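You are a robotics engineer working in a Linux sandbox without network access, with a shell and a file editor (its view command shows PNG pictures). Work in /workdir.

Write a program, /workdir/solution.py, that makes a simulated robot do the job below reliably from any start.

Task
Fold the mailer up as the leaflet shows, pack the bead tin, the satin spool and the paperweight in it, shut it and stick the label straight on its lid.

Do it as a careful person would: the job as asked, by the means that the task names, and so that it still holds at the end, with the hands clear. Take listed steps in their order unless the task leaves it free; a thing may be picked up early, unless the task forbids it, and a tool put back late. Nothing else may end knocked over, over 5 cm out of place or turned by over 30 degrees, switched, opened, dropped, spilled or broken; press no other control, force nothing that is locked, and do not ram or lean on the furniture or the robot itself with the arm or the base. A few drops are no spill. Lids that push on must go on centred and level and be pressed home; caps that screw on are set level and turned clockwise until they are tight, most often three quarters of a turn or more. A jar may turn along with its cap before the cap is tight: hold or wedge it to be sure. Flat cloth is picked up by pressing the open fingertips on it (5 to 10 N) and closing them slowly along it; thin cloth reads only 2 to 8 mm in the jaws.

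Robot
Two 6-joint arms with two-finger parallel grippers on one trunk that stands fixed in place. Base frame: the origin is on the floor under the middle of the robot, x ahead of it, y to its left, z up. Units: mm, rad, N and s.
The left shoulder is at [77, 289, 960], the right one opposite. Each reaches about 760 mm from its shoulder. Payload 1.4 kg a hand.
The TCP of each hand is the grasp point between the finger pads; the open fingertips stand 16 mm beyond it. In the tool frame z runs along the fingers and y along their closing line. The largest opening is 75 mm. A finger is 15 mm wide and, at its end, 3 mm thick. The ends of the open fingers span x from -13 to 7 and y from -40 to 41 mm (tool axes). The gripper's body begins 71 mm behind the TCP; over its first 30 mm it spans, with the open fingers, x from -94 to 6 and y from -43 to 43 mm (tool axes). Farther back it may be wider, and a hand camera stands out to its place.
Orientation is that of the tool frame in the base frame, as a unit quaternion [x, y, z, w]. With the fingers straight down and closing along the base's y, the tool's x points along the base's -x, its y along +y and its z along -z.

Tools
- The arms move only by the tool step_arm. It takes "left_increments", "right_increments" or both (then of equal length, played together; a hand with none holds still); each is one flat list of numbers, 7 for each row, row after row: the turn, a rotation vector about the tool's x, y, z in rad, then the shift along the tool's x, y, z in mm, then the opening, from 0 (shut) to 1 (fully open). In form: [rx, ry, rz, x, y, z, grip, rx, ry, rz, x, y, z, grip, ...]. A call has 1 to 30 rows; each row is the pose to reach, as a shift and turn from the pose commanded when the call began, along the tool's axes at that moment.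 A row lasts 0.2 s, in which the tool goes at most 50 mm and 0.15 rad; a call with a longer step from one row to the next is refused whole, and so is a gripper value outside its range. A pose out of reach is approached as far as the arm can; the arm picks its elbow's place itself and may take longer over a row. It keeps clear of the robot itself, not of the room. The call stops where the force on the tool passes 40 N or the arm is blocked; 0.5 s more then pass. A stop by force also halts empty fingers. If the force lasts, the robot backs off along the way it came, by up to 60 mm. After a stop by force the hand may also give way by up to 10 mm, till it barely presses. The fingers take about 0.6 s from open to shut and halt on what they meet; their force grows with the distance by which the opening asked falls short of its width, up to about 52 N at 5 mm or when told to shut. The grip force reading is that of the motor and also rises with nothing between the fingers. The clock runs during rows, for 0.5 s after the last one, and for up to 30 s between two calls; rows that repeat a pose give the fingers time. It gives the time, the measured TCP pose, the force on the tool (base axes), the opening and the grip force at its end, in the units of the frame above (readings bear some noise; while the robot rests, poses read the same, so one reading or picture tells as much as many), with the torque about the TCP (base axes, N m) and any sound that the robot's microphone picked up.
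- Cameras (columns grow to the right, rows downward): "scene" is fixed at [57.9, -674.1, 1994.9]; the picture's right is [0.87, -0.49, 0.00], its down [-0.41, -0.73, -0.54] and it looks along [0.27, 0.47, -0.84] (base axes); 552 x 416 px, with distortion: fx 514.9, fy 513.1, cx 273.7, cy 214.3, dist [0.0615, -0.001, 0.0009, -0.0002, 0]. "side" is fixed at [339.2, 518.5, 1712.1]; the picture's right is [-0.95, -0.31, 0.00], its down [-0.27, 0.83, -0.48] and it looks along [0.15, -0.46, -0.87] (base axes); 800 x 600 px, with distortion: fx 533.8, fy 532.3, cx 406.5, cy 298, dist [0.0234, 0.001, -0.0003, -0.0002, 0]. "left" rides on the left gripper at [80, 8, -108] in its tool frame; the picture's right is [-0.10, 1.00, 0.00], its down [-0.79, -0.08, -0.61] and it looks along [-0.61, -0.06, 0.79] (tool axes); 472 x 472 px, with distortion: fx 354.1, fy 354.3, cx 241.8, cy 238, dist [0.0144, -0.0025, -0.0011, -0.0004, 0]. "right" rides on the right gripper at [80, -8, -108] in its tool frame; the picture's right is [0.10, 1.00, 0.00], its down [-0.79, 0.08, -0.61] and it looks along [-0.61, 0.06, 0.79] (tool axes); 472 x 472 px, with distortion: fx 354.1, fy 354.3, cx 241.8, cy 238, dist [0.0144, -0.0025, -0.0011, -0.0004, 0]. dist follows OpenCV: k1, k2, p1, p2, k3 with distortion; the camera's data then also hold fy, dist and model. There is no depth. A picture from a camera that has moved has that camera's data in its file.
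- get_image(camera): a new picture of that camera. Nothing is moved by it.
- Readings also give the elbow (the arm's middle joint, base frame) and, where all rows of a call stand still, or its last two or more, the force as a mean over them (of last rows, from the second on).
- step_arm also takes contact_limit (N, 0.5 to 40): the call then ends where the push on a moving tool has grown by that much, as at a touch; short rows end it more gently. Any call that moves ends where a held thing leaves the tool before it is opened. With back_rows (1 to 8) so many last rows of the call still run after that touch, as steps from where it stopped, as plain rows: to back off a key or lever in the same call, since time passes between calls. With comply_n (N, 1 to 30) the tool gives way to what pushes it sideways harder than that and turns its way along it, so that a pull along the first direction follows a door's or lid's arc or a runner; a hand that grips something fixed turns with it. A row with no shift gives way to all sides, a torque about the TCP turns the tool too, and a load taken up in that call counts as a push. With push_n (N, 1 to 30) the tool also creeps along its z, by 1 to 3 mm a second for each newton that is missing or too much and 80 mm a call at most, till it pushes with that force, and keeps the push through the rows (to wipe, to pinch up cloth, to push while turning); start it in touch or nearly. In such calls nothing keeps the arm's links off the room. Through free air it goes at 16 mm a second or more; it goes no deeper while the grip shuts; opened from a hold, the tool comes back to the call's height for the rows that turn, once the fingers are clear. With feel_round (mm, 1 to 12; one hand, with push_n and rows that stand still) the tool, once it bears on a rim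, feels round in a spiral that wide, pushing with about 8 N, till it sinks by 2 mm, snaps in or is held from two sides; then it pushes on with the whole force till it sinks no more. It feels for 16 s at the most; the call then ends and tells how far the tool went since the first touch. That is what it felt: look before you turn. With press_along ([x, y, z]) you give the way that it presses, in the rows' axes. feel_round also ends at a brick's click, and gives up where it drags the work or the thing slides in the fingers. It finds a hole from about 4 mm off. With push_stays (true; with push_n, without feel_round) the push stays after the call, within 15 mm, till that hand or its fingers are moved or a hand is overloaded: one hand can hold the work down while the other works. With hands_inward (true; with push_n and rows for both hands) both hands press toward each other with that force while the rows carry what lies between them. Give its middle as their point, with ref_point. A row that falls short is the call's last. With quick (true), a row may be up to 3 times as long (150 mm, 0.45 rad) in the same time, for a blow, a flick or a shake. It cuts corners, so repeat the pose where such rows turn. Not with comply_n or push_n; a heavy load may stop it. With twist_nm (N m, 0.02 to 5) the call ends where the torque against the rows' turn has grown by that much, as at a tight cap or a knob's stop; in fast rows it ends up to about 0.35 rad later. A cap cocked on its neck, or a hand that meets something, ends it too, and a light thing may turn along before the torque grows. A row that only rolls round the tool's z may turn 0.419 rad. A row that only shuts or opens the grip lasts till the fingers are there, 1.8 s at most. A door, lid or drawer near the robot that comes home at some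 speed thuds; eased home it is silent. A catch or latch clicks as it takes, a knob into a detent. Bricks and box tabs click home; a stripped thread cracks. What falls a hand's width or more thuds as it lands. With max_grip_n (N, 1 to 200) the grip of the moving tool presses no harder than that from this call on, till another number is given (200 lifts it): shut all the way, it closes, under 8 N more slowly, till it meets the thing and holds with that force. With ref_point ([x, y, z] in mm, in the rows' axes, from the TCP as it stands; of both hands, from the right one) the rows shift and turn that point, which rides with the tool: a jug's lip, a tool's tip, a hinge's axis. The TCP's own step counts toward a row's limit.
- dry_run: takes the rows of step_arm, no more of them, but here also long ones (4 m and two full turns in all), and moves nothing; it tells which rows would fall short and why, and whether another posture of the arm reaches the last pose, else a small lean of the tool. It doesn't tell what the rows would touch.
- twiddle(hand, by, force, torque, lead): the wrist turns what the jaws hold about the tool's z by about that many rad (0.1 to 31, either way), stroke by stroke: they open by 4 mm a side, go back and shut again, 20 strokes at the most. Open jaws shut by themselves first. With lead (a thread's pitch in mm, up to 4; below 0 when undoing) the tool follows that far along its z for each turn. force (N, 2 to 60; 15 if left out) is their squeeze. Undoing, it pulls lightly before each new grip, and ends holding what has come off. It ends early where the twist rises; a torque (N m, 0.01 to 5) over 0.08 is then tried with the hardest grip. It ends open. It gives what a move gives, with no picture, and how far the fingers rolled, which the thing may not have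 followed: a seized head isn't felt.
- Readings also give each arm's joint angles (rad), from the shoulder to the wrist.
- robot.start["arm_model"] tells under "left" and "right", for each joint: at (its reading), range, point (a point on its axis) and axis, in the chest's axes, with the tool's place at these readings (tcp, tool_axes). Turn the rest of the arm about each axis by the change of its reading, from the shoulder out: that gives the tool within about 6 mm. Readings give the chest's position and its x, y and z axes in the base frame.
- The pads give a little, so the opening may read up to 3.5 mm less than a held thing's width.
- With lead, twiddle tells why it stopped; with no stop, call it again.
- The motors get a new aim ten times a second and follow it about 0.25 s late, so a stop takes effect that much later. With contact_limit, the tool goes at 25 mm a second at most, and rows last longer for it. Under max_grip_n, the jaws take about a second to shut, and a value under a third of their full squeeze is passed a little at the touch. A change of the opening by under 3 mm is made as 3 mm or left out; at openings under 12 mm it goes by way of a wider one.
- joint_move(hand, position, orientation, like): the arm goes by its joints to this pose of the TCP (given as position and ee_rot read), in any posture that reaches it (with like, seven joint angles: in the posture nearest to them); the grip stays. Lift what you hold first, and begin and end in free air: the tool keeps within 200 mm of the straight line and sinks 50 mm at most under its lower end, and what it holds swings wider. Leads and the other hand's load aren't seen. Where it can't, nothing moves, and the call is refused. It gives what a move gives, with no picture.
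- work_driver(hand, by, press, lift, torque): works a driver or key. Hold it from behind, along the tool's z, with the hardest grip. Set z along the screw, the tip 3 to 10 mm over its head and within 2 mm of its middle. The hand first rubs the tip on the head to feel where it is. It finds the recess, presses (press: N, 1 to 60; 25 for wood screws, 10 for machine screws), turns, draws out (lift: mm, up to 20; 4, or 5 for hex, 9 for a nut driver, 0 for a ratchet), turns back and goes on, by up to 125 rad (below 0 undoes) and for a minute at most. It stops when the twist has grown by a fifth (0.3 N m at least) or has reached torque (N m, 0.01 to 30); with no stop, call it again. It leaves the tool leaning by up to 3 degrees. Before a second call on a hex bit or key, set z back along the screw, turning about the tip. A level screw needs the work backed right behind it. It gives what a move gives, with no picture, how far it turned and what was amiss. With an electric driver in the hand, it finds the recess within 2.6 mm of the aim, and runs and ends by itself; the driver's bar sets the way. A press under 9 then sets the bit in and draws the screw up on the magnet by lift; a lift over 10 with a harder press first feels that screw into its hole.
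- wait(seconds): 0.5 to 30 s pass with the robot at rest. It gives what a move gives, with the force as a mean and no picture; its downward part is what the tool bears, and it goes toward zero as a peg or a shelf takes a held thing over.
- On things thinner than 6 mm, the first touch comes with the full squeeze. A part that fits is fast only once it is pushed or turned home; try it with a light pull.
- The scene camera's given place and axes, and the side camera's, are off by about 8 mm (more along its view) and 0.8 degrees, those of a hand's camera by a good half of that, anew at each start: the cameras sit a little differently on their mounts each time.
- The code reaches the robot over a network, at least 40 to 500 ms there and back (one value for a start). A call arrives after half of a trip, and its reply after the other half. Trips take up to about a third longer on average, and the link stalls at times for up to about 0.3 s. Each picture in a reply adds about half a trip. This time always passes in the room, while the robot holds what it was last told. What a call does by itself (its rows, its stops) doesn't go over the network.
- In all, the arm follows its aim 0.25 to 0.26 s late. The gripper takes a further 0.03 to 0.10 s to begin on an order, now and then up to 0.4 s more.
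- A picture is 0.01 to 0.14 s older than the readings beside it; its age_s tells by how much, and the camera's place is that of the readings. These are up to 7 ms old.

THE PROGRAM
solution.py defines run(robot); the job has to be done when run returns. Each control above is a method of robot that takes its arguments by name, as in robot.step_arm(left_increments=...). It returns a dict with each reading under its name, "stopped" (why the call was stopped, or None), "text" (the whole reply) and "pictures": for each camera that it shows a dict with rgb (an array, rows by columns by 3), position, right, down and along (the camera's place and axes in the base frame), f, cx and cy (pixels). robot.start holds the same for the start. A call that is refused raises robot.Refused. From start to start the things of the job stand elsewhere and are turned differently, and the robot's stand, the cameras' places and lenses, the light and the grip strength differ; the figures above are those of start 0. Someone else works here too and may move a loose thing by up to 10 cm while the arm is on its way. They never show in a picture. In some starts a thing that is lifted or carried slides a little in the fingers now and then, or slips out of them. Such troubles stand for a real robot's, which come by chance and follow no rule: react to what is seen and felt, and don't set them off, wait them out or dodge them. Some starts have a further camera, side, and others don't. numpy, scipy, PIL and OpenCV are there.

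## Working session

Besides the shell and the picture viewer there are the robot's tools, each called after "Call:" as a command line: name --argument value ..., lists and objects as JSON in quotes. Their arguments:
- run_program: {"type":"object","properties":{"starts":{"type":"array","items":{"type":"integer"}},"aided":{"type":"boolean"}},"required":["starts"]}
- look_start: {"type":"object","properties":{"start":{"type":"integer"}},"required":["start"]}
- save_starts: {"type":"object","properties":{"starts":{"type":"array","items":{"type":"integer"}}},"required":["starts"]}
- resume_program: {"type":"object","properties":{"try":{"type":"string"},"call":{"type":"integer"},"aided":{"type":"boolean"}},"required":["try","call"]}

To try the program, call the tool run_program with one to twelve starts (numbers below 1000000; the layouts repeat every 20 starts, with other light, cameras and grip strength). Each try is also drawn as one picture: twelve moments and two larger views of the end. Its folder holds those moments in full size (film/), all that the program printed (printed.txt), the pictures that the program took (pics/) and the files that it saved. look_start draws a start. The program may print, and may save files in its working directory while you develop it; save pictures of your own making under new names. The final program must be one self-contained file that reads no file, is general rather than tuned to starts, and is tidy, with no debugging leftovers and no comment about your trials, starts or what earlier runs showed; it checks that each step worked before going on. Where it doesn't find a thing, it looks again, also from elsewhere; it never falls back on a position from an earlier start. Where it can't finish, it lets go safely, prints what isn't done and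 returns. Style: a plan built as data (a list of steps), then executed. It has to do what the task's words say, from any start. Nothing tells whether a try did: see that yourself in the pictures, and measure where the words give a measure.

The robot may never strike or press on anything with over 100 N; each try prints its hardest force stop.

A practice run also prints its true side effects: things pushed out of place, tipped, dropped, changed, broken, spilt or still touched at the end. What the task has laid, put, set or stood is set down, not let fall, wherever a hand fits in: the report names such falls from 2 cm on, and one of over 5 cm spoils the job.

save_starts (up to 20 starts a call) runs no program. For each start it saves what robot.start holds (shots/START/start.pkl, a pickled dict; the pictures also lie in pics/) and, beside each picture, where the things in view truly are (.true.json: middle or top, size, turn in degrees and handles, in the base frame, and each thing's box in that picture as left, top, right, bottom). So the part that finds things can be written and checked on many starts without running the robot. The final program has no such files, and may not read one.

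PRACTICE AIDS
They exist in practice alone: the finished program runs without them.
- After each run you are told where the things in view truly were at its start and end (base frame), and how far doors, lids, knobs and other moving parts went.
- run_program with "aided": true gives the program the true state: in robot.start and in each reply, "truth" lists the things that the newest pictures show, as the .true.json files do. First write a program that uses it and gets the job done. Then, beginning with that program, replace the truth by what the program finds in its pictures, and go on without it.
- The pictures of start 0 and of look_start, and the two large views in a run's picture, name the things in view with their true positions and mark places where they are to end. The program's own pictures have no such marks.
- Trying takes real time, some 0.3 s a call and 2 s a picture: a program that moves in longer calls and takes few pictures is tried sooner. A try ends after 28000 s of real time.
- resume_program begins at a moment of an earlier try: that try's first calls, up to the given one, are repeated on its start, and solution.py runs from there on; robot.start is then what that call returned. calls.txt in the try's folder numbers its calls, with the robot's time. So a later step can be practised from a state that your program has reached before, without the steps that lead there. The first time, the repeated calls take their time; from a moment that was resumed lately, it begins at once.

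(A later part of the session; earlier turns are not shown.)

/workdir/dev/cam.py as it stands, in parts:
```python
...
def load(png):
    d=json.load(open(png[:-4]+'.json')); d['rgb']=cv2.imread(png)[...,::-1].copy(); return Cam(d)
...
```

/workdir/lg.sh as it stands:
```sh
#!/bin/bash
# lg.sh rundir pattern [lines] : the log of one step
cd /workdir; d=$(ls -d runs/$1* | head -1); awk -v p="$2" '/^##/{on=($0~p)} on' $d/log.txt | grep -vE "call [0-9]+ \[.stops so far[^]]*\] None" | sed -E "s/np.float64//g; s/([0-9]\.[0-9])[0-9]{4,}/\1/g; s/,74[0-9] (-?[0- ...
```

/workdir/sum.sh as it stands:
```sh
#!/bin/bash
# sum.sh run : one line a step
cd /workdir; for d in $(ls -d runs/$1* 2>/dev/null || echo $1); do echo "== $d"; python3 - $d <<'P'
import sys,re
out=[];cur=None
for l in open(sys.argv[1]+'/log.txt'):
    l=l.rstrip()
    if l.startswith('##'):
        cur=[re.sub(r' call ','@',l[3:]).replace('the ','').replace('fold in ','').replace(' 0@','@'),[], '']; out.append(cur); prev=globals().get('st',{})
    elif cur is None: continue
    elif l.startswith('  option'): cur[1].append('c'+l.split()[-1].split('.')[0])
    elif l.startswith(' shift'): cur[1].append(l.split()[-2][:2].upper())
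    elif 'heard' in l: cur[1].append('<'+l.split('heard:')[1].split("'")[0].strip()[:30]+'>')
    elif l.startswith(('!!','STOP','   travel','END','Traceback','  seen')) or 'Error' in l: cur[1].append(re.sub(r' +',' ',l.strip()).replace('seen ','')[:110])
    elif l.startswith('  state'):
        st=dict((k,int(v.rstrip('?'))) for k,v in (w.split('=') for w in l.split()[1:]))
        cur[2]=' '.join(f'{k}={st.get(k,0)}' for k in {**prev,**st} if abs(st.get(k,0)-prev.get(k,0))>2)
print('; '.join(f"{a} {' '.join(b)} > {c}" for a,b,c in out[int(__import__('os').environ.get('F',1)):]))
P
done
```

Call:
run_program --starts '[20,21,23,24,25,26]' --aided true

```text
start 20: the program ran to its end; ended at 2366 s after 919 calls; force stops 1, the hardest at 40 N; side effects: none; picture: runs/087_start20/film.png
truly, at the start (base frame, mm): mailer middle [403.0, 73.0, 741.0], turned -71.0 degrees; bead tin middle [478.0, -280.0, 758.0], turned -98.0 degrees; mailer inside top [407.0, 75.0, 743.0], turned -71.0 degrees; satin spool middle [392.0, -260.0, 758.0], turned -98.0 degrees; paperweight middle [565.0, -287.0, 758.0], turned -92.0 degrees; label middle [434.0, 377.0, 815.0], turned -93.0 degrees; label feeder middle [472.0, 375.0, 777.0], turned -93.0 degrees; mailer left inner wall middle [343.0, 253.0, 741.0], turned to 0.0 degrees (shut 90.0, open 0.0); mailer left wall top middle [354.0, 220.0, 741.0], turned to 0.0 degrees (shut 90.0, open 0.0); mailer left outer wall middle [365.0, 187.0, 741.0], turned to -0.0 degrees (shut 90.0, open 0.0); mailer left front ear middle [289.0, 150.0, 741.0], turned to -0.0 degrees (shut 90.0, open 0.0); order picking board middle [478.0, -275.0, 744.0], turned -98.0 degrees; mailer left back ear middle [448.0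, 203.0, 741.0], turned to 0.0 degrees (shut 90.0, open 0.0); mailer left lid wing middle [532.0, 222.0, 741.0], turned to 0.0 degrees (shut 90.0, open 0.0)
truly, at the end (base frame, mm): mailer middle [384.0, 93.0, 741.0], turned -91.0 degrees; bead tin middle [478.0, -280.0, 758.0], turned -98.0 degrees; mailer inside top [388.0, 93.0, 743.0], turned -91.0 degrees; satin spool middle [392.0, -260.0, 758.0], turned -98.0 degrees; paperweight middle [565.0, -287.0, 758.0], turned -92.0 degrees; label middle [434.0, 377.0, 815.0], turned -93.0 degrees; mailer left lid wing middle [437.0, 182.0, 859.0], turned to 53.5 degrees (shut 90.0, open 0.0); mailer right lid wing middle [452.0, -9.0, 856.0], turned to -1.3 degrees (shut 90.0, open 0.0); mailer right inner wall middle [381.0, -16.0, 809.0], turned to 95.8 degrees (shut 90.0, open 0.0); mailer tuck flap middle [465.0, 91.0, 935.0], turned to 0.4 degrees (shut 90.0, open 0.0); mailer left front ear middle [346.0, 180.0, 777.0], turned to 87.2 degrees (shut 90.0, open 0.0); mailer right wall top middle [381.0, -41.0, 790.0], turned to 6.5 degrees (shut 90.0, open 0.0); mailer left inner wall middle [387.0, 280.0, 761.0], turned to 0.3 degrees (shut 90.0, open 0.0); mailer right front ear middle [342.0, 4.0, 777.0], turned to 78.2 degrees (shut 90.0, open 0.0); mailer left wall top middle [387.0, 246.0, 754.0], turned to 0.2 degrees (shut 90.0, open 0.0); mailer lid middle [454.0, 91.0, 856.0], turned to -0.4 degrees (shut 90.0, open 0.0)
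truly, parts that move: mailer left inner wall turns from 90 (shut) to 0 (open) degrees: 0 at the start, -0.2 to 1.3 on the way, 0.3 at the end; mailer left wall top turns from 90 (shut) to 0 (open) degrees: 0 at the start, -0.5 to 1.2 on the way, 0.2 at the end; mailer left outer wall turns from 90 (shut) to 0 (open) degrees: -0 at the start, -4.9 to 28.8 on the way, 10.9 at the end; mailer left front ear turns from 90 (shut) to 0 (open) degrees: -0 at the start, -24 to 156.1 on the way, 87.2 at the end; mailer left back ear turns from 90 (shut) to 0 (open) degrees: 0 at the start, -36 to 152.1 on the way, 89.8 at the end; mailer left lid wing turns from 90 (shut) to 0 (open) degrees: 0 at the start, 0 to 53.5 on the way, 53.5 at the end; mailer right inner wall turns from 90 (shut) to 0 (open) degrees: 0 at the start, -1.6 to 168.3 on the way, 95.8 at the end; mailer right front ear turns from 90 (shut) to 0 (open) degrees: -0 at the start, -23.2 to 161.8 on the way, 78.2 at the end
roll the right side: the arm stopped short: stopped in row 9 (left hand): the force on the tool passed its limit at 40 N (the readings are from after the stop); the commanded pose is now the measured one
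square the front wall: the arm stopped short: out of reach
drawing back: the arm stopped short: out of reach
drawing back: the arm stopped short: out of reach
drawing back: the arm stopped short: out of reach
drawing back: the arm stopped short: out of reach
square the front wall: the arm stopped short: out of reach
STOP could not roll the right side

start 21: the program ran to its end; ended at 2242 s after 755 calls; force stops 2, the hardest at 40 N; side effects: none; picture: runs/087_start21/film.png
truly, at the start (base frame, mm): mailer middle [327.0, 89.0, 741.0], turned -99.0 degrees; bead tin middle [379.0, -203.0, 758.0], turned -76.0 degrees; mailer inside top [331.0, 89.0, 743.0], turned -99.0 degrees; satin spool middle [291.0, -215.0, 758.0], turned -76.0 degrees; paperweight middle [463.0, -178.0, 758.0], turned -70.0 degrees; label middle [277.0, 418.0, 815.0], turned -96.0 degrees; mailer front wall middle [242.0, 102.0, 741.0], turned to 0.0 degrees (shut 90.0, open 0.0); mailer left outer wall middle [345.0, 208.0, 741.0], turned to -0.0 degrees (shut 90.0, open 0.0); mailer left front ear middle [260.0, 210.0, 741.0], turned to -0.0 degrees (shut 90.0, open 0.0); mailer left wall top middle [350.0, 243.0, 741.0], turned to 0.0 degrees (shut 90.0, open 0.0); mailer back wall middle [411.0, 77.0, 741.0], turned to -0.0 degrees (shut 90.0, open 0.0); mailer left back ear middle [426.0, 184.0, 741.0], turned to 0.0 degrees (shut 90.0, open 0.0); mailer left inner wall middle [355.0, 276.0, 741.0], turned to 0.0 degrees (shut 90.0, open 0.0); mailer right front ear middle [227.0, -6.0, 741.0], turned to -0.0 degrees (shut 90.0, open 0.0); mailer right outer wall middle [309.0, -29.0, 741.0], turned to -0.0 degrees (shut 90.0, open 0.0); mailer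 right back ear middle [394.0, -31.0, 741.0], turned to 0.0 degrees (shut 90.0, open 0.0)
truly, at the end (base frame, mm): mailer middle [421.0, 101.0, 741.0], turned -80.0 degrees; bead tin middle [379.0, -203.0, 758.0], turned -76.0 degrees; mailer inside top [425.0, 102.0, 743.0], turned -80.0 degrees; satin spool middle [291.0, -215.0, 758.0], turned -76.0 degrees; paperweight middle [463.0, -178.0, 758.0], turned -70.0 degrees; label middle [277.0, 418.0, 815.0], turned -96.0 degrees; mailer left lid wing middle [467.0, 211.0, 857.0], turned to 0.0 degrees (shut 90.0, open 0.0); label feeder middle [314.0, 414.0, 777.0], turned -96.0 degrees; mailer right lid wing middle [476.0, 29.0, 858.0], turned to 81.8 degrees (shut 90.0, open 0.0); mailer tuck flap middle [488.0, 113.0, 937.0], turned to 0.0 degrees (shut 90.0, open 0.0); mailer left front ear middle [374.0, 179.0, 774.0], turned to 89.2 degrees (shut 90.0, open 0.0); mailer right wall top middle [441.0, -8.0, 804.0], turned to 16.5 degrees (shut 90.0, open 0.0); mailer right inner wall middle [435.0, 22.0, 809.0], turned to 90.4 degrees (shut 90.0, open 0.0); mailer left inner wall middle [388.0, 287.0, 742.0], turned to 0.4 degrees (shut 90.0, open 0.0); mailer left wall top middle [394.0, 254.0, 742.0], turned to -0.4 degrees (shut 90.0, open 0.0); mailer right front ear middle [404.0, 11.0, 774.0], turned to 87.5 degrees (shut 90.0, open 0.0)
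truly, parts that move: mailer front wall turns from 90 (shut) to 0 (open) degrees: 0 at the start, -0.8 to 147.2 on the way, 84.8 at the end; mailer left outer wall turns from 90 (shut) to 0 (open) degrees: -0 at the start, -0.1 to 2.8 on the way, 0.6 at the end; mailer left front ear turns from 90 (shut) to 0 (open) degrees: -0 at the start, -25.4 to 153.4 on the way, 89.2 at the end; mailer left wall top turns from 90 (shut) to 0 (open) degrees: 0 at the start, -0.5 to 0.3 on the way, -0.4 at the end; mailer back wall turns from 90 (shut) to 0 (open) degrees: -0 at the start, -0 to 152.7 on the way, 83.5 at the end; mailer left back ear turns from 90 (shut) to 0 (open) degrees: 0 at the start, -27.8 to 154 on the way, 89.5 at the end; mailer left inner wall turns from 90 (shut) to 0 (open) degrees: 0 at the start, -0.1 to 0.6 on the way, 0.4 at the end; mailer right front ear turns from 90 (shut) to 0 (open) degrees: -0 at the start, -25.8 to 150.2 on the way, 87.5 at the end
square the back wall: the arm stopped short: stopped in row 1 (right hand): the force on the tool passed its limit at 40 N (the readings are from after the stop); the commanded pose is now the measured one
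drawing back: the right hand cannot reach [479.  -7. 805.]
drawing back: the arm stopped short: out of reach
drawing back: the arm stopped short: out of reach
drawing back: the arm stopped short: out of reach
drawing back: the arm stopped short: out of reach
square the back wall: the arm stopped short: out of reach
drawing back: the arm stopped short: out of reach
drawing back: the arm stopped short: out of reach
drawing back: the arm stopped short: out of reach
roll the right side: the right hand cannot reach [329. 105. 800.]
roll the right side: the right hand cannot reach [325. 102. 829.]
drawing back: the right hand cannot reach [323. 103. 829.]
drawing back: the right hand cannot reach [327. 102. 821.]
roll the right side: the arm stopped short: stopped in row 6 (right hand): the force on the tool passed its limit at 40 N (the readings are from after the stop); the commanded pose is now the measured one
STOP could not roll the right side

start 23: the program ran to its end; ended at 1753 s after 578 calls; force stops 0; side effects: none; picture: runs/087_start23/film.png
truly, at the start (base frame, mm): mailer middle [370.0, 125.0, 741.0], turned -89.0 degrees; bead tin middle [383.0, -231.0, 758.0], turned -75.0 degrees; mailer inside top [374.0, 125.0, 743.0], turned -89.0 degrees; satin spool middle [295.0, -245.0, 758.0], turned -75.0 degrees; paperweight middle [466.0, -203.0, 758.0], turned -69.0 degrees; label middle [397.0, 457.0, 815.0], turned -113.0 degrees; mailer left outer wall middle [368.0, 245.0, 741.0], turned to -0.0 degrees (shut 90.0, open 0.0); mailer left wall top middle [368.0, 280.0, 741.0], turned to 0.0 degrees (shut 90.0, open 0.0); mailer left front ear middle [284.0, 233.0, 741.0], turned to -0.0 degrees (shut 90.0, open 0.0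); mailer left back ear middle [453.0, 235.0, 741.0], turned to 0.0 degrees (shut 90.0, open 0.0); mailer front wall middle [285.0, 124.0, 741.0], turned to 0.0 degrees (shut 90.0, open 0.0); mailer left inner wall middle [367.0, 314.0, 741.0], turned to 0.0 degrees (shut 90.0, open 0.0); mailer back wall middle [456.0, 127.0, 741.0], turned to -0.0 degrees (shut 90.0, open 0.0); mailer left lid wing middle [538.0, 228.0, 741.0], turned to 0.0 degrees (shut 90.0, open 0.0); order picking board middle [381.0, -226.0, 744.0], turned -75.0 degrees; mailer right inner wall middle [373.0, -64.0, 741.0], turned to 0.0 degrees (shut 90.0, open 0.0)
truly, at the end (base frame, mm): mailer middle [395.0, 125.0, 741.0], turned -81.0 degrees; bead tin middle [383.0, -231.0, 758.0], turned -75.0 degrees; mailer inside top [399.0, 126.0, 743.0], turned -81.0 degrees; satin spool middle [295.0, -245.0, 758.0], turned -75.0 degrees; paperweight middle [466.0, -203.0, 758.0], turned -69.0 degrees; label middle [397.0, 457.0, 815.0], turned -113.0 degrees; mailer left lid wing middle [433.0, 233.0, 857.0], turned to 0.0 degrees (shut 90.0, open 0.0); mailer tuck flap middle [441.0, 132.0, 936.0], turned to 0.2 degrees (shut 90.0, open 0.0); mailer left front ear middle [350.0, 203.0, 773.0], turned to 91.2 degrees (shut 90.0, open 0.0); mailer lid middle [449.0, 134.0, 856.0], turned to 11.2 degrees (shut 90.0, open 0.0); mailer left inner wall middle [365.0, 312.0, 742.0], turned to 0.6 degrees (shut 90.0, open 0.0); mailer left wall top middle [371.0, 278.0, 742.0], turned to -0.6 degrees (shut 90.0, open 0.0); mailer left back ear middle [414.0, 215.0, 774.0], turned to 88.9 degrees (shut 90.0, open 0.0); mailer right lid wing middle [465.0, 35.0, 857.0], turned to 0.6 degrees (shut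 90.0, open 0.0); mailer left outer wall middle [376.0, 244.0, 742.0], turned to 0.5 degrees (shut 90.0, open 0.0); mailer front wall middle [340.0, 116.0, 773.0], turned to 86.1 degrees (shut 90.0, open 0.0)
truly, parts that move: mailer left outer wall turns from 90 (shut) to 0 (open) degrees: -0 at the start, -0.1 to 1.3 on the way, 0.5 at the end; mailer left wall top turns from 90 (shut) to 0 (open) degrees: 0 at the start, -0.7 to 1.2 on the way, -0.6 at the end; mailer left front ear turns from 90 (shut) to 0 (open) degrees: -0 at the start, -30.6 to 160.5 on the way, 91.2 at the end; mailer left back ear turns from 90 (shut) to 0 (open) degrees: 0 at the start, -40.5 to 152.9 on the way, 88.9 at the end; mailer front wall turns from 90 (shut) to 0 (open) degrees: 0 at the start, 0 to 148.5 on the way, 86.1 at the end; mailer left inner wall turns from 90 (shut) to 0 (open) degrees: 0 at the start, 0 to 0.8 on the way, 0.6 at the end; mailer back wall turns from 90 (shut) to 0 (open) degrees: -0 at the start, -0 to 151.2 on the way, 84.6 at the end; mailer left lid wing turns from 90 (shut) to 0 (open) degrees: 0 at the start, 0 to 0 on the way, 0 at the end
roll the right side: the hands have no room for it
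roll the right side: the hands have no room for it
roll the right side: the hands have no room for it
roll the right side: the hands have no room for it
STOP could not roll the right side

start 24: the program ran to its end; ended at 1539 s after 618 calls; force stops 0; side effects: none; picture: runs/087_start24/film.png
truly, at the start (base frame, mm): mailer middle [371.0, 108.0, 742.0], turned -102.0 degrees; bead tin middle [391.0, -178.0, 758.0], turned -76.0 degrees; mailer inside top [375.0, 108.0, 743.0], turned -102.0 degrees; satin spool middle [303.0, -190.0, 758.0], turned -76.0 degrees; paperweight middle [475.0, -152.0, 758.0], turned -70.0 degrees; label middle [368.0, 478.0, 815.0], turned -97.0 degrees; mailer front wall middle [288.0, 126.0, 742.0], turned to -0.0 degrees (shut 90.0, open 0.0); mailer left front ear middle [312.0, 232.0, 742.0], turned to -0.0 degrees (shut 90.0, open 0.0); mailer left outer wall middle [397.0, 226.0, 742.0], turned to -0.0 degrees (shut 90.0, open 0.0); mailer left wall top middle [404.0, 260.0, 742.0], turned to 0.0 degrees (shut 90.0, open 0.0); mailer right front ear middle [267.0, 20.0, 742.0], turned to -0.0 degrees (shut 90.0, open 0.0); mailer left inner wall middle [411.0, 293.0, 742.0], turned to 0.0 degrees (shut 90.0, open 0.0); mailer right outer wall middle [346.0, -9.0, 742.0], turned to 0.0 degrees (shut 90.0, open 0.0); mailer back wall middle [455.0, 91.0, 741.0], turned to 0.1 degrees (shut 90.0, open 0.0); mailer left back ear middle [476.0, 197.0, 742.0], turned to 0.0 degrees (shut 90.0, open 0.0); mailer right wall top middle [339.0, -43.0, 742.0], turned to -0.0 degrees (shut 90.0, open 0.0)
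truly, at the end (base frame, mm): mailer middle [362.0, 54.0, 741.0], turned -116.0 degrees; bead tin middle [390.0, -178.0, 758.0], turned -76.0 degrees; mailer inside top [365.0, 53.0, 743.0], turned -116.0 degrees; satin spool middle [303.0, -190.0, 758.0], turned -76.0 degrees; paperweight middle [472.0, -153.0, 758.0], turned -67.0 degrees; label middle [368.0, 478.0, 815.0], turned -97.0 degrees; mailer right lid wing middle [368.0, -61.0, 857.0], turned to 1.1 degrees (shut 90.0, open 0.0); mailer tuck flap middle [415.0, 28.0, 937.0], turned to 0.7 degrees (shut 90.0, open 0.0); mailer right wall top middle [306.0, -60.0, 794.0], turned to 52.8 degrees (shut 90.0, open 0.0); mailer right inner wall middle [319.0, -32.0, 804.0], turned to 63.5 degrees (shut 90.0, open 0.0); mailer left lid wing middle [457.0, 119.0, 857.0], turned to 0.0 degrees (shut 90.0, open 0.0); mailer left wall top middle [399.0, 131.0, 805.0], turned to 89.2 degrees (shut 90.0, open 0.0); mailer lid middle [413.0, 29.0, 857.0], turned to 0.3 degrees (shut 90.0, open 0.0); mailer left front ear middle [371.0, 145.0, 772.0], turned to 89.5 degrees (shut 90.0, open 0.0); mailer right outer wall middle [314.0, -43.0, 766.0], turned to 51.2 degrees (shut 90.0, open 0.0); mailer right back ear middle [352.0, -36.0, 772.0], turned to 88.7 degrees (shut 90.0, open 0.0)
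truly, parts that move: mailer front wall turns from 90 (shut) to 0 (open) degrees: -0 at the start, -0.3 to 146.8 on the way, 88.1 at the end; mailer left front ear turns from 90 (shut) to 0 (open) degrees: -0 at the start, -26 to 153.8 on the way, 89.5 at the end; mailer left outer wall turns from 90 (shut) to 0 (open) degrees: -0 at the start, -0.1 to 90.4 on the way, 89.5 at the end; mailer left wall top turns from 90 (shut) to 0 (open) degrees: 0 at the start, -0.8 to 99 on the way, 89.2 at the end; mailer right front ear turns from 90 (shut) to 0 (open) degrees: -0 at the start, -24.2 to 154.2 on the way, 85.9 at the end; mailer left inner wall turns from 90 (shut) to 0 (open) degrees: 0 at the start, -0.1 to 107.1 on the way, 90.1 at the end; mailer right outer wall turns from 90 (shut) to 0 (open) degrees: 0 at the start, -5.2 to 90.4 on the way, 51.2 at the end; mailer back wall turns from 90 (shut) to 0 (open) degrees: 0.1 at the start, 0 to 153.9 on the way, 88.2 at the end
pack the paperweight: the paperweight is not to be seen where it should be
pack the paperweight: the paperweight is not to be seen where it should be
pack the paperweight: the paperweight is not to be seen where it should be
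pack the paperweight: the paperweight is not to be seen where it should be
pack the paperweight: the paperweight is not to be seen where it should be
STOP could not pack the paperweight

start 25: the program ran to its end; ended at 2613 s after 884 calls; force stops 0; side effects: none; picture: runs/087_start25/film.png
truly, at the start (base frame, mm): mailer middle [456.0, 39.0, 741.0], turned -70.0 degrees; bead tin middle [451.0, -263.0, 758.0], turned -81.0 degrees; mailer inside top [460.0, 40.0, 743.0], turned -70.0 degrees; satin spool middle [362.0, -267.0, 758.0], turned -81.0 degrees; paperweight middle [537.0, -245.0, 758.0], turned -75.0 degrees; label middle [385.0, 387.0, 815.0], turned -107.0 degrees; label feeder middle [421.0, 376.0, 777.0], turned -107.0 degrees; mailer left inner wall middle [391.0, 217.0, 741.0], turned to 0.0 degrees (shut 90.0, open 0.0); mailer left wall top middle [403.0, 184.0, 741.0], turned to 0.0 degrees (shut 90.0, open 0.0); order picking board middle [450.0, -258.0, 744.0], turned -81.0 degrees; mailer left outer wall middle [415.0, 152.0, 741.0], turned to -0.0 degrees (shut 90.0, open 0.0); mailer left back ear middle [498.0, 170.0, 741.0], turned to 0.0 degrees (shut 90.0, open 0.0); mailer left front ear middle [340.0, 112.0, 741.0], turned to -0.0 degrees (shut 90.0, open 0.0); mailer left lid wing middle [581.0, 191.0, 741.0], turned to 0.0 degrees (shut 90.0, open 0.0)
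truly, at the end (base frame, mm): mailer middle [406.0, 28.0, 741.0], turned -88.0 degrees; bead tin middle [451.0, -263.0, 758.0], turned -81.0 degrees; mailer inside top [410.0, 29.0, 743.0], turned -88.0 degrees; satin spool middle [362.0, -267.0, 758.0], turned -81.0 degrees; paperweight middle [537.0, -245.0, 758.0], turned -75.0 degrees; label middle [385.0, 387.0, 815.0], turned -107.0 degrees; mailer right inner wall middle [412.0, -109.0, 814.0], turned to 99.7 degrees (shut 90.0, open 0.0); mailer left lid wing middle [458.0, 131.0, 857.0], turned to -1.3 degrees (shut 90.0, open 0.0); mailer right lid wing middle [466.0, -69.0, 857.0], turned to -1.3 degrees (shut 90.0, open 0.0); mailer tuck flap middle [455.0, 30.0, 936.0], turned to 0.0 degrees (shut 90.0, open 0.0); mailer left inner wall middle [399.0, 214.0, 769.0], turned to 0.8 degrees (shut 90.0, open 0.0); mailer right wall top middle [412.0, -110.0, 783.0], turned to -42.5 degrees (shut 90.0, open 0.0); mailer left front ear middle [364.0, 114.0, 777.0], turned to 85.3 degrees (shut 90.0, open 0.0); mailer right front ear middle [371.0, -59.0, 777.0], turned to 88.3 degrees (shut 90.0, open 0.0); mailer left wall top middle [400.0, 181.0, 759.0], turned to 0.8 degrees (shut 90.0, open 0.0); mailer right outer wall middle [411.0, -83.0, 763.0], turned to 41.8 degrees (shut 90.0, open 0.0)
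truly, parts that move: mailer left inner wall turns from 90 (shut) to 0 (open) degrees: 0 at the start, 0 to 0.9 on the way, 0.8 at the end; mailer left wall top turns from 90 (shut) to 0 (open) degrees: 0 at the start, -0.7 to 1 on the way, 0.8 at the end; mailer left outer wall turns from 90 (shut) to 0 (open) degrees: -0 at the start, -0.1 to 36.9 on the way, 15 at the end; mailer left back ear turns from 90 (shut) to 0 (open) degrees: 0 at the start, -38.7 to 150.2 on the way, 79.7 at the end; mailer left front ear turns from 90 (shut) to 0 (open) degrees: -0 at the start, -27.8 to 159.6 on the way, 85.3 at the end; mailer left lid wing turns from 90 (shut) to 0 (open) degrees: 0 at the start, -2.3 to 0 on the way, -1.3 at the end; mailer right front ear turns from 90 (shut) to 0 (open) degrees: -0 at the start, -27.8 to 156.8 on the way, 88.3 at the end; mailer right inner wall turns from 90 (shut) to 0 (open) degrees: 0 at the start, -0.1 to 167.6 on the way, 99.7 at the end
roll the right side: the card does not give way
STOP could not roll the right side

start 26: the program ran to its end; ended at 1927 s after 757 calls; force stops 0; side effects: none; picture: runs/087_start26/film.png
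truly, at the start (base frame, mm): mailer middle [431.0, 43.0, 741.0], turned -72.0 degrees; bead tin middle [420.0, -307.0, 758.0], turned -87.0 degrees; mailer inside top [435.0, 44.0, 743.0], turned -72.0 degrees; satin spool middle [332.0, -303.0, 758.0], turned -87.0 degrees; paperweight middle [508.0, -298.0, 758.0], turned -81.0 degrees; label middle [429.0, 353.0, 815.0], turned -101.0 degrees; order picking board middle [420.0, -302.0, 744.0], turned -87.0 degrees; mailer right front ear middle [384.0, -86.0, 741.0], turned to -0.0 degrees (shut 90.0, open 0.0); label feeder middle [466.0, 346.0, 777.0], turned -101.0 degrees; mailer right inner wall middle [489.0, -138.0, 741.0], turned to 0.0 degrees (shut 90.0, open 0.0); mailer right wall top middle [478.0, -105.0, 741.0], turned to 0.0 degrees (shut 90.0, open 0.0); mailer right outer wall middle [468.0, -72.0, 741.0], turned to -0.0 degrees (shut 90.0, open 0.0); mailer front wall middle [350.0, 17.0, 741.0], turned to 0.0 degrees (shut 90.0, open 0.0); mailer left inner wall middle [374.0, 223.0, 741.0], turned to 0.0 degrees (shut 90.0, open 0.0); mailer left wall top middle [385.0, 190.0, 741.0], turned to 0.0 degrees (shut 90.0, open 0.0); mailer right back ear middle [544.0, -36.0, 741.0], turned to 0.0 degrees (shut 90.0, open 0.0)
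truly, at the end (base frame, mm): mailer middle [401.0, -78.0, 741.0], turned -79.0 degrees; bead tin middle [420.0, -307.0, 758.0], turned -87.0 degrees; mailer inside top [405.0, -77.0, 743.0], turned -79.0 degrees; satin spool middle [332.0, -303.0, 758.0], turned -87.0 degrees; paperweight middle [508.0, -298.0, 758.0], turned -81.0 degrees; label middle [429.0, 353.0, 815.0], turned -101.0 degrees; mailer left inner wall middle [380.0, 26.0, 815.0], turned to 78.4 degrees (shut 90.0, open 0.0); mailer right inner wall middle [420.0, -174.0, 803.0], turned to 62.8 degrees (shut 90.0, open 0.0); mailer left lid wing middle [443.0, 32.0, 857.0], turned to 1.1 degrees (shut 90.0, open 0.0); mailer tuck flap middle [469.0, -65.0, 937.0], turned to 0.4 degrees (shut 90.0, open 0.0); mailer right lid wing middle [483.0, -164.0, 857.0], turned to -0.6 degrees (shut 90.0, open 0.0); mailer right wall top middle [426.0, -204.0, 792.0], turned to 54.0 degrees (shut 90.0, open 0.0); mailer left wall top middle [376.0, 49.0, 793.0], turned to 14.5 degrees (shut 90.0, open 0.0); mailer right front ear middle [384.0, -167.0, 774.0], turned to 91.4 degrees (shut 90.0, open 0.0); mailer front wall middle [345.0, -89.0, 772.0], turned to 83.6 degrees (shut 90.0, open 0.0); mailer right outer wall middle [422.0, -185.0, 765.0], turned to 49.0 degrees (shut 90.0, open 0.0)
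truly, parts that move: mailer right front ear turns from 90 (shut) to 0 (open) degrees: -0 at the start, -36.2 to 157.3 on the way, 91.4 at the end; mailer right inner wall turns from 90 (shut) to 0 (open) degrees: 0 at the start, 0 to 110.3 on the way, 62.8 at the end; mailer right wall top turns from 90 (shut) to 0 (open) degrees: 0 at the start, -0.8 to 99.2 on the way, 54 at the end; mailer right outer wall turns from 90 (shut) to 0 (open) degrees: -0 at the start, -3.3 to 90.4 on the way, 49 at the end; mailer front wall turns from 90 (shut) to 0 (open) degrees: 0 at the start, 0 to 150.4 on the way, 83.6 at the end; mailer left inner wall turns from 90 (shut) to 0 (open) degrees: 0 at the start, 0 to 137.3 on the way, 78.4 at the end; mailer left wall top turns from 90 (shut) to 0 (open) degrees: 0 at the start, -21.5 to 99.4 on the way, 14.5 at the end; mailer right back ear turns from 90 (shut) to 0 (open) degrees: 0 at the start, -52.4 to 150.4 on the way, 87 at the end
roll the left side: the left hand cannot reach [343. -68. 827.]
drawing back: the left hand cannot reach [343. -68. 825.]
drawing back: the left hand cannot reach [346. -67. 825.]
drawing back: the right hand cannot reach [ 301. -471. 1005.]
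drawing back: the right hand cannot reach [ 301. -471. 1005.]
drawing back: the right hand cannot reach [ 301. -502.  992.]
roll the left side: the card does not give way
square the front wall: the arm stopped short: stopped in row 10 (left hand): the arm was blocked (hand on something outside); the commanded pose is now the measured one
roll the left side: the left hand cannot reach [343. -70. 828.]
drawing back: the left hand cannot reach [344. -70. 823.]
drawing back: the left hand cannot reach [346. -69. 823.]
drawing back: the right hand cannot reach [ 301. -470. 1005.]
drawing back: the right hand cannot reach [ 301. -470. 1005.]
drawing back: the right hand cannot reach [ 301. -502.  992.]
STOP could not roll the left side
```

```bash
cd /workdir; ./sum.sh 087 | sed -E 's/the arm stopped short: //g; s/stopped in row [0-9]+ //g' | cut -c1-2100
```

```text
== runs/087_start20
start back wall@89 c6 SL > bw=32 Rbe=18; start front wall@139 c5 > fw=50; lift back wall@167 c3 > bw=60 Rbe=12; raise back wall@187 c11 > bw=90 Rbe=-16 Lbe=-18; raise front wall@208 c2 > fw=82 Rfe=-9; raise front wall 1@230 c0 > fw=88; right back ear@249 c8 SL > fw=85 bw=81 Rbe=86; left back ear@292 c20 c981 c11 SL > bw=72 Lbe=66 Llidwg=52; left back ear 1@337 c7 > Lbe=90; right front ear@356 c3 > fw=80 Rfe=89; left front ear@378 c2 > Lfe=93; crease right side@400 c1 > ; crease right side 1@419 c1 > ; crease right side 2@437 c4 SL > Rwt=13 Riw=13; square front wall@477 c0 DR > fw=87; square back wall@506 c5 > bw=90; roll right side@522 c10 > Rwt=57 Riw=58 Row=51; roll right side 1@559 c9 > Rwt=40 Riw=42; roll right side 2@589 cinf c6 DR !! roll the right side (left hand): the force on the tool passed its l > fw=81 bw=81 Row=36 Rwt=35 Riw=37 Low=10 Liw=4; square front wall 1@639 c5 DR DR DR >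 fw=71 Liw=0; square front wall 2@693 c20 DR !! square the front wall out of reach > fw=78; square front wall 3@726 c14 !! square the front wall out of reach > ; square front wall 4@740 c5 DR > fw=81; square back wall 1@769 c15 DR > bw=90; roll right side 3@798 c15 DR > bw=82 Row=50 Rwt=54 Riw=56; roll right side 4@845 c0 DR DR DR STOP could not roll the right side > fw=73 Rfe=83 Row=44 Rwt=51 Riw=52
== runs/087_start21
start back wall@85 c8 SL > bw=27 Rbe=17; start front wall@137 cinf cinf c33 c5 SL > Rbe=12 fw=55; lift back wall@188 c3 SL fw!51 > bw=64; raise back wall@229 c6 > fw=50 bw=93 Rbe=-24 lid=6 Lbe=-25; raise front wall@251 c2 > fw=79 Lfe=-10 Rfe=-3; raise front wall 1@275 c0 > fw=88; right back ear@294 c16 SL > bw=87 Rbe=45 Rlidwg=52; right back ear 1@338 c13 SL > bw=84 Rbe=90; left back ear@380 c24 c988 c19 SL travel right 3 right lid wing 13 > Lbe=90; right front ear@425 c5 SL > fw=80 Rfe=88; left front ear@467 c7 > Lfe=89; crease right side@492 c13 > Rwt=-4 Riw=34; square front wall@510 c0 DR > fw=86 Rwt=14 Riw=14; square back wall@544 c1 !! square the back wall (right hand): the force on the tool passed its > ; square back wall 1@564 c1 !! square the back wall out of reach > bw=93; roll right side@588 c22 c21 c28 c22 DR !! roll the right side the right hand cannot reach [329. 105. 800.] > ; roll right side 1@602 c22 c19 c28 c22 DR !! roll the right side the right hand cannot reach [325. 102. 829.] > ; roll right side 2@618 c19 c27 c27 c27 !! roll the right side (right hand): the force on the tool passed its  > ; roll right side 3@637 c20 c27 c27 c27 > bw=75 Rwt=53 Riw=55 Rlidwg=59 Row=51; square back wall 2@678 c0 DR > bw=92 Rwt=56 Riw=62 Rlidwg=55; roll right side 4@707 c17 c17 c19 c31 DR STOP could not roll the right side > bw=82 Rbe=92 Row=67 Rwt=51 Riw=55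 Rlidwg=82
== runs/087_start23
start back wall@84 c7 SL > bw=34 Rbe=17; start front wall@135 c5 > fw=55; lift back wall@165 c1 > bw=64 Rbe=13; raise back wall@184 c1 > fw=40 bw=93 Rbe=-21 lid=12 Lbe=-21; raise front wall@209 c5 > fw=76 Lfe=-5 Rfe=-7; raise front wall 1@232 c0 > fw=88 Rfe=-11; right back ear@253 c15 DR > fw=85 bw=84 Rbe=89; left back ear@290 c983 c981 c12 SL > Lbe=88; right front ear@334 c5 > Rfe=90; left front ear@356 c4 > Lfe=93; crease right side@378 c15 > fw=79; crease right side 1@396 c12 > Row=4 Riw=33; square front wall@414 c0 > fw=82; square front wall 1@431 c0 > fw=88; square back wall@448 c24 > bw=92; roll right side@465 c18 c30 c18 c18 > bw=85 Row=11 Riw=47 Rwt=48; roll right side 1@506 cinf cinf cinf cinf DR !! roll the right side the hands have no room for it > Row=8 Rwt=53 Riw=44; roll right side 2@527 cinf cinf cinf cinf DR !! roll the right side the hands have no room for it > ; roll right side 3@548 cinf cinf cinf cinf !! roll the right side the hands have no room for it > ; roll right side 4@555 cinf cinf cinf cinf DR !! roll the right side the hands have no room for it STOP could not roll the right side > 
== runs/087_start24
start back wall@84 c7 SL > bw=33 Rbe=20; start front wall@132 c6 > fw=52; lift back wall@162 c2 > bw=61 Rbe=16; raise back wall@181 c5 > bw=92 Rbe=-25 Lbe=-25; raise front wall@202 c3 > fw=84 tuck=5 Lfe=-4 Rfe=-10; right back ear@224 c18 SL > bw=83 tuck=0 Rbe=89; left back ear@270 c980 c980 c10 SL > Lbe=87 Llidwg=-5; right front ear@315 c3 > Rfe=89; left front ear@337 c3 > Lfe=89 Llidwg=0; crease right side@359 c9 > Row=4 Rwt=-5 Riw=31; square front wall@378 c0 > fw=87; square back wall@396 c43 > bw=92; roll right side@413 c12 > bw=89 Row=90 Rwt=90 Riw=90; lock right tabs@452 c1 > ; crease left side@465 c14 DR > Lwt=-4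 Liw=35; roll left side@497 c6 > bw=87 Lbe=90 Lwt=90 Liw=90 Row=52 Rwt=57 Riw=58 Low=90; lock left tabs@534 c3 <click, click> > fw=87; pack paperweight@547 c12 DR !! pack the paperweight the paperweight is not to be where it should be > ; pack paperweight 1@572 c12 !! pack the paperweight the paperweight is not to be where it should be > ; pack paperweight 2@583 c12 !! pack the paperweight the paperweight is not to be where it should be > ; pack paperweight 3@594 c12 !! pack the paperweight the paperweight is not to be where it should be > ; pack paperweight 4@605 c30 c12 !! pack the paperweight the paperweight is not to be where it should be STOP could not pack the paperweight > 
== runs/087_start25
start back wall@88 c6 SL > bw=33 Rbe=18; start front wall@140 c5 > fw=55; lift back wall@170 c3 > bw=62 Rbe=12; raise back wall@191 c49 c1 SL > fw=41 bw=95 Rbe=-22 lid=9 tuck=3 Lbe=-22; raise front wall@236 c4 SL > fw=81 bw=91 tuck=0 Lfe=-4 Rfe=-9; raise front wall 1@279 c0 > fw=88 Rfe=-12; right back ear@301 c13 SL > bw=80 Rbe=85; left back ear@342 c38 c23 c13 SL > Lbe=86; right front ear@384 c6 SL > Rfe=90; left front ear@427 c4 > fw=81 Lfe=94; crease right side@451 c12 > Row=3 Riw=34; square front wall@472 c0 > fw=85 Rwt=-3; square back wall@488 c22 > bw=92 Rwt=0; roll right side@506 c18 c26 c16 c18 DR !! roll the right side the card does not give way > bw=88 Row=15 Riw=20 Rwt=20; roll right side 1@542 c13 DR > Row=51 Rwt=57 Riw=58; roll right side 2@594 c34 c1 DR > Rbe=88 Rwt=42 Riw=44; roll right side 3@637 cinf c0 > fw=82 Lfe=90 Row=41 Rwt=37 Riw=39 Low=10 Liw=4; square front wall 1@671 c16 DR > Lfe=86 Liw=0 Rwt=31 Riw=45; square front wall 2@698 c23 DR > Riw=48; square back wall 1@728 c49 c33 > fw=88 bw=75 Lbe=79; square back wall 2@749 c29 DR > bw=72 Lfe=91 Rfe=96; square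 back wall 3@781 c35 DR > ; square back wall 4@814 c42 DR travel left 3 trunk 63 > fw=77 bw=89 Rfe=94; roll right side 4@849 c2 STOP could not roll the right side > bw=84 Lfe=87 Low=15 Rfe=87 Rbe=85 Row=35 Rwt=32 Riw=32
== runs/087_start26
start back wall@86 c6 SL > bw=33 Rbe=18; start front wall@136 c6 > fw=49; lift back wall@167 c3 > bw=61 Rbe=11; raise back wall@188 c10 > bw=94 Rbe=-26 lid=4 Lfe=-3 Lbe=-26; raise front wall@210 c2 > fw=75 Rfe=-8; raise front wall 1@234 c0 > fw=90 Rfe=-18; right back ear@256 c15 SL > bw=85 Rbe=85; left back ear@299 c992 c37 c12 SL > Lbe=85; right front ear@342 c7 SL > Rfe=93; left front ear@387 c4 > fw=83 Lfe=92; crease right side@412 c11 > Rwt=-4 Riw=35; square front wall@430 c0 > fw=89; square back wall@445 c74 c0 DR > bw=92 Rwt=14 Riw=13; roll right side@477 c14 DR Rroll!70+108 > bw=89 Rbe=90 Rwt=90 Riw=90 Row=90; lock right tabs@528 c2 Rroll!70+108 > ; crease left side@541 c14 DR Rroll!70+108 Rroll!70+108 > Lwt=-5 Liw=35; roll left side@573 c15 > bw=86 Lwt=57 Liw=58 Rbe=93 Row=51 Rwt=57 Riw=59 Low=52; roll left side 1@616 c20 c17 c17 c12 DR !! roll the left side the left hand cannot reach [343. -68. 827.] > ; roll left side 2@632 c12 DR !! roll the left side the card does not give way > fw=88 Rwt=53; roll left side 3@663 c19 c26 c18 c22 DR > fw=77 lid=0 Lwt=44 Liw=45 Riw=62; square front wall 1@710 c19 DR !! square the front wall (left hand): the arm was blocked (hand on so > fw=85 Rfe=95 Riw=65; roll left side 4@740 c19 c17 c21 c18 DR !! roll the left side the left hand cannot reach [343. -70. 828.] STOP could not roll the left side > fw=82
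```

```bash
cd /workdir; for s in 20 23 25 26 24; do echo "== $s"; ./lg.sh 087_start$s 'roll the right side 0' 60 | grep -E "^[0-9]+ " | sed -E 's/M[0-9,-]+ -?[0-9]+ t[0-9]+//; s/ (r|l) at/ /; s/felt/f/; s/err/e/; s/ff[0-9.]+//' | cut -c1-150 | tail -9; done
```

```text
== 20
528 [2, 7] [-3.9 -223.4 4.2] e[1.1 -6.1 8.1] f[1.1 4.7 -6.4] op13.8 | M383,64 1 
543 [91, 86] [-7.7 -78.9 32.3] e[2.3 4.5 6.2] f[0.9 2.3 -3. ] op16.4 | M384,65 2 Riw=89.4 Rfe=90.3 Rbe=90.3 Row=90.4 Rwt=78.1
544 nib 0 0  [-7.5 -83.6 33.2] e[0.2 -4.7 0.9] f[0.8 1. -1.9] op8.6 | M384,64 1 Riw=111.0 Rwt=69.0
545 nib 0 8  [-7.3 -81.4 32.8] e[0.4 -2.5 0.4] f[0.4 0.3 -9.2] op8.6 | M384,64 1 
546 nib 8 8  [-7.2 -81.4 32.8] e[0.5 -2.5 0.4] f[0.4 0.3 -9.2] op8.6 | M384,64 1 
547 nib 8 0  [-7.2 -84.4 32.6] e[-0. -2.9 -0.2] f[0.6 0.9 -1.5] op8.6 | M384,64 1 
548 nib 11 0  [-6.6 -83.3 32.5] e[0.6 1. -0.1] f[-0.1 -0. -0.2] op12.0 | M384,64 1 Riw=105.5
549 nib 14 0  [-5.9 -82.4 33.1] e[0.7 0.9 0.7] f[-0.2 -0. -0.1] op14.3 | M384,64 1 Riw=100.5 Row=89.4 Rwt=72.1
550 off | M384,64 1 Riw=62.3 Rfe=87.3 Rbe=87.6 Row=51.8 Rwt=54.0
== 23
479 [60, 26] [-30.1 -103.6 92.4] e[-1.9 -5.3 -5.8] f[0.4 1.8 0.3] op42.2 |  Low=1.3 fw=87.2 Riw=10.6 Row=29.6 Rwt=75.9
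489 [91, 86] [-22.1 -75.7 33.1] e[6.2 11.9 7.5] f[-0.3 1.1 -1.8] op14.6 | M402,122 6 Lfe=94.2 Rfe=106.9 Row=9.2 Rbe=106.2 Rwt=148.0
490 nib 0 0  [-18.1 -84.4 34.6] e[3.9 -8.7 1.5] f[-0.5 1.3 -0.7] op2.2 |  Riw=13.2 Rfe=90.5 Row=-2.6 Rbe=90.6 Rwt=146.5
491 nib 0 8  [-17.7 -82.4 35.3] e[4.4 -6.7 2.2] f[-0.3 0.9 -9. ] op2.2 |  
492 nib 8 8  [-19.5 -81.2 31. ] e[2.6 -5.5 -2.1] f[-1.4 0. -6.2] op8.5 | M402,121 6 Riw=11.5 Rfe=97.3 Row=0.9 Rbe=97.3 Rwt=149.8
493 nib 8 0  [-19.4 -84.1 29.5] e[0.1 -2.9 -1.5] f[0.1 0.5 -0.7] op8.3 | M402,121 6 
494 nib 11 0  [-19. -83. 29.6] e[0.4 1.1 0.1] f[-0.1 -0. -0.2] op11.6 | M402,121 6 Rfe=99.3 Row=2.7 Rbe=99.1
495 nib 14 0  [-18.9 -82.4 30.3] e[0.1 0.6 0.7] f[0.2 0.1 -0.6] op14.5 | M402,121 6 Riw=10.5
496 off | M402,121 6 Lfe=93.2 bw=86.1 Riw=4.7 Rfe=91.4 Row=7.6 Rbe=88.6
== 25
511 pinched [-57.1 3. 41.1] e[-1.7 -0.3 -0.8] f[0.1 0. 0.2] op2.4 | M374,65 0 
512 dragged [-30.4 -7.6 43.8] e[-0.9 -0.3 1.9] f[0.2 -0.1 -0.4] op2.4 |  bw=90.7 fw=84.2
524 pin [-54.3 44.3 45.1] e[2.6 -0.2 1.7] f[-0.1 -0.2 -8.6] op2.5 | M400,63 10 bw=89.5 fw=85.6
526 [4, 11] [-12.4 -217.5 6.6] e[0.6 -2.1 -0.5] f[-0.2 0.2 0.3] op14.2 | M400,63 10 
532 [60, 27] [-20.2 -151.3 88.7] e[10.2 -39.6 -5.8] f[0.3 9.9 -3.3] op42.0 |  Riw=16.6 fw=87.1 Row=33.7 Rwt=53.3
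533 [60, 27] [-22.6 -146.2 84.5] e[9.1 -49.5 -11.2] f[-0.3 10.8 -1.6] op41.9 |  fw=88.8 Row=28.5 Rwt=65.8
== 26
497 [1, 8] [-12. -224.5 6.9] e[1. -7.4 10.8] f[1.5 5.6 -8. ] op14.4 | M374,41 2 
512 [91, 86] [-24.6 -79.9 31.1] e[0.1 -0.4 3.5] f[1.2 2.5 -1.9] op17.4 | M375,41 2 Rfe=90.6 Riw=86.3 Rwt=80.2 Row=90.4 Rbe=90.2
513 nib 0 0  [-24.2 -83.8 32. ] e[0.4 -4. 0.9] f[0. 0.6 0.1] op9.0 | M375,41 2 Rfe=89.6 Riw=110.3 Rwt=69.8 fw=86.8
514 nib 0 8  [-23.3 -82.3 33.2] e[1.4 -2.4 2.2] f[-0.4 0.6 -7.7] op9.0 | M375,41 2 
515 nib 8 8  [-23.3 -82.3 33.2] e[1.4 -2.4 2.2] f[-0.4 0.6 -7.7] op9.0 | M375,41 2 
516 nib 8 0  [-23.2 -85.4 32.5] e[0.1 -3.1 -0.8] f[-0.5 0.4 0.7] op9.0 | M375,41 2 
517 nib 11 0  [-23.3 -85.5 31.9] e[-0.1 -0.1 -0.6] f[-0.5 -0.2 1.2] op10.8 | M375,41 2 Riw=109.0
518 nib 14 0  [-23.6 -85.9 31.6] e[-0.3 -0.4 -0.2] f[-0.3 -0.1 0.9] op13.8 | M375,41 2 
519 off | M375,41 2 
== 24
420 [4, 8] [-13.1 -221.3 6.6] e[-0.1 -4.5 7.3] f[1.1 2.7 -3.6] op13.9 | M399,156 8 
435 [91, 86] [-25.1 -80.3 30.9] e[-1.3 2.4 6.3] f[1.3 2.3 -2.3] op16.8 | M399,156 8 Row=90.4 Rwt=78.6 Riw=88.8
436 nib 0 0  [-24.2 -85.2 31.9] e[0.9 -4.8 1. ] f[-0. 0.4 0.1] op8.6 | M399,156 8 Rwt=69.6 Riw=110.5
437 nib 0 8  [-23.5 -83.5 33.1] e[1.6 -3.2 2.2] f[-0.1 0.4 -8.2] op8.6 | M399,156 8 
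438 nib 8 8  [-23.6 -83.5 33.1] e[1.6 -3.2 2.2] f[-0.1 0.4 -8.2] op8.6 | M399,156 8 
439 nib 8 0  [-25.6 -84.4 31.7] e[-2.1 -0.9 -1.4] f[-0.2 -0. 0.3] op8.6 | M399,156 8 
440 nib 11 0  [-25.5 -84.4 30.8] e[0.1 -0. -0.9] f[-0.1 -0. 0. ] op10.6 | M399,156 8 Riw=109.4
441 nib 14 0  [-25.7 -84.1 30.9] e[-0.2 0.3 0. ] f[-0.1 -0. -0. ] op13.9 | M399,156 8 
442 off | M399,156 8 
```

```bash
cd /workdir; cat runs/087_start26/calls.txt | sed -n '505,520p' | cut -c1-150; ls runs/087_start26/ | head -5; ls runs/087_start26/pics | wc -l; python3 - <<'E'
import pickle
D=pickle.load(open('runs/087_start26/look_22.pkl','rb'))
for n,t in D['truth'].items():
    if 'right' in n and 'wall' in n or n=='mailer' or 'inside' in n: print(n,{k:v for k,v in t.items() if k not in('name','box')})
E
```

```text
505 1336.4 s step_arm
506 1337.9 s step_arm
507 1339.4 s step_arm
508 1340.9 s step_arm
509 1342.3 s step_arm
510 1343.7 s step_arm
511 1344.8 s step_arm
512 1346.2 s step_arm
513 1349.2 s step_arm
514 1350.9 s step_arm
515 1353.6 s step_arm
516 1355.1 s step_arm
517 1357.2 s step_arm
518 1359.1 s step_arm
519 1362.0 s step_arm
520 1365.5 s step_arm
calls.txt
ck_1.pkl
ck_10.pkl
ck_11.pkl
ck_12.pkl
326
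mailer {'centre': [375.0, 41.0, 741.0], 'size': [176.0, 108.0, 3.0], 'yaw': -88.0, 'tilt': 0, 'foot_top_z': [740.0, 743.0], 'seen': 541}
mailer inside {'top': [379.0, 41.0, 743.0], 'size': [132.0, 81.0], 'yaw': -88.0, 'seen': 541}
mailer right inner wall {'centre': [378.0, -40.0, 776.0], 'handles': [[378.0, -39.0, 753.0]], 'moves': 'turns', 'axis': [-1.0, -0.04, 0.0], 'pivot': [378.0, -42.0, 807.0], 'now': 108.0, 'shut_open': [90.0, 0.0], 'seen': 541}
mailer right wall top {'centre': [378.0, -45.0, 806.0], 'moves': 'turns', 'axis': [-1.0, -0.04, 0.0], 'pivot': [378.0, -48.0, 805.0], 'now': 69.8, 'shut_open': [90.0, 0.0], 'seen': 541}
mailer right outer wall {'centre': [378.0, -48.0, 773.0], 'moves': 'turns', 'axis': [-1.0, -0.04, 0.0], 'pivot': [378.0, -48.0, 741.0], 'now': 89.8, 'shut_open': [90.0, 0.0], 'seen': 541}
```

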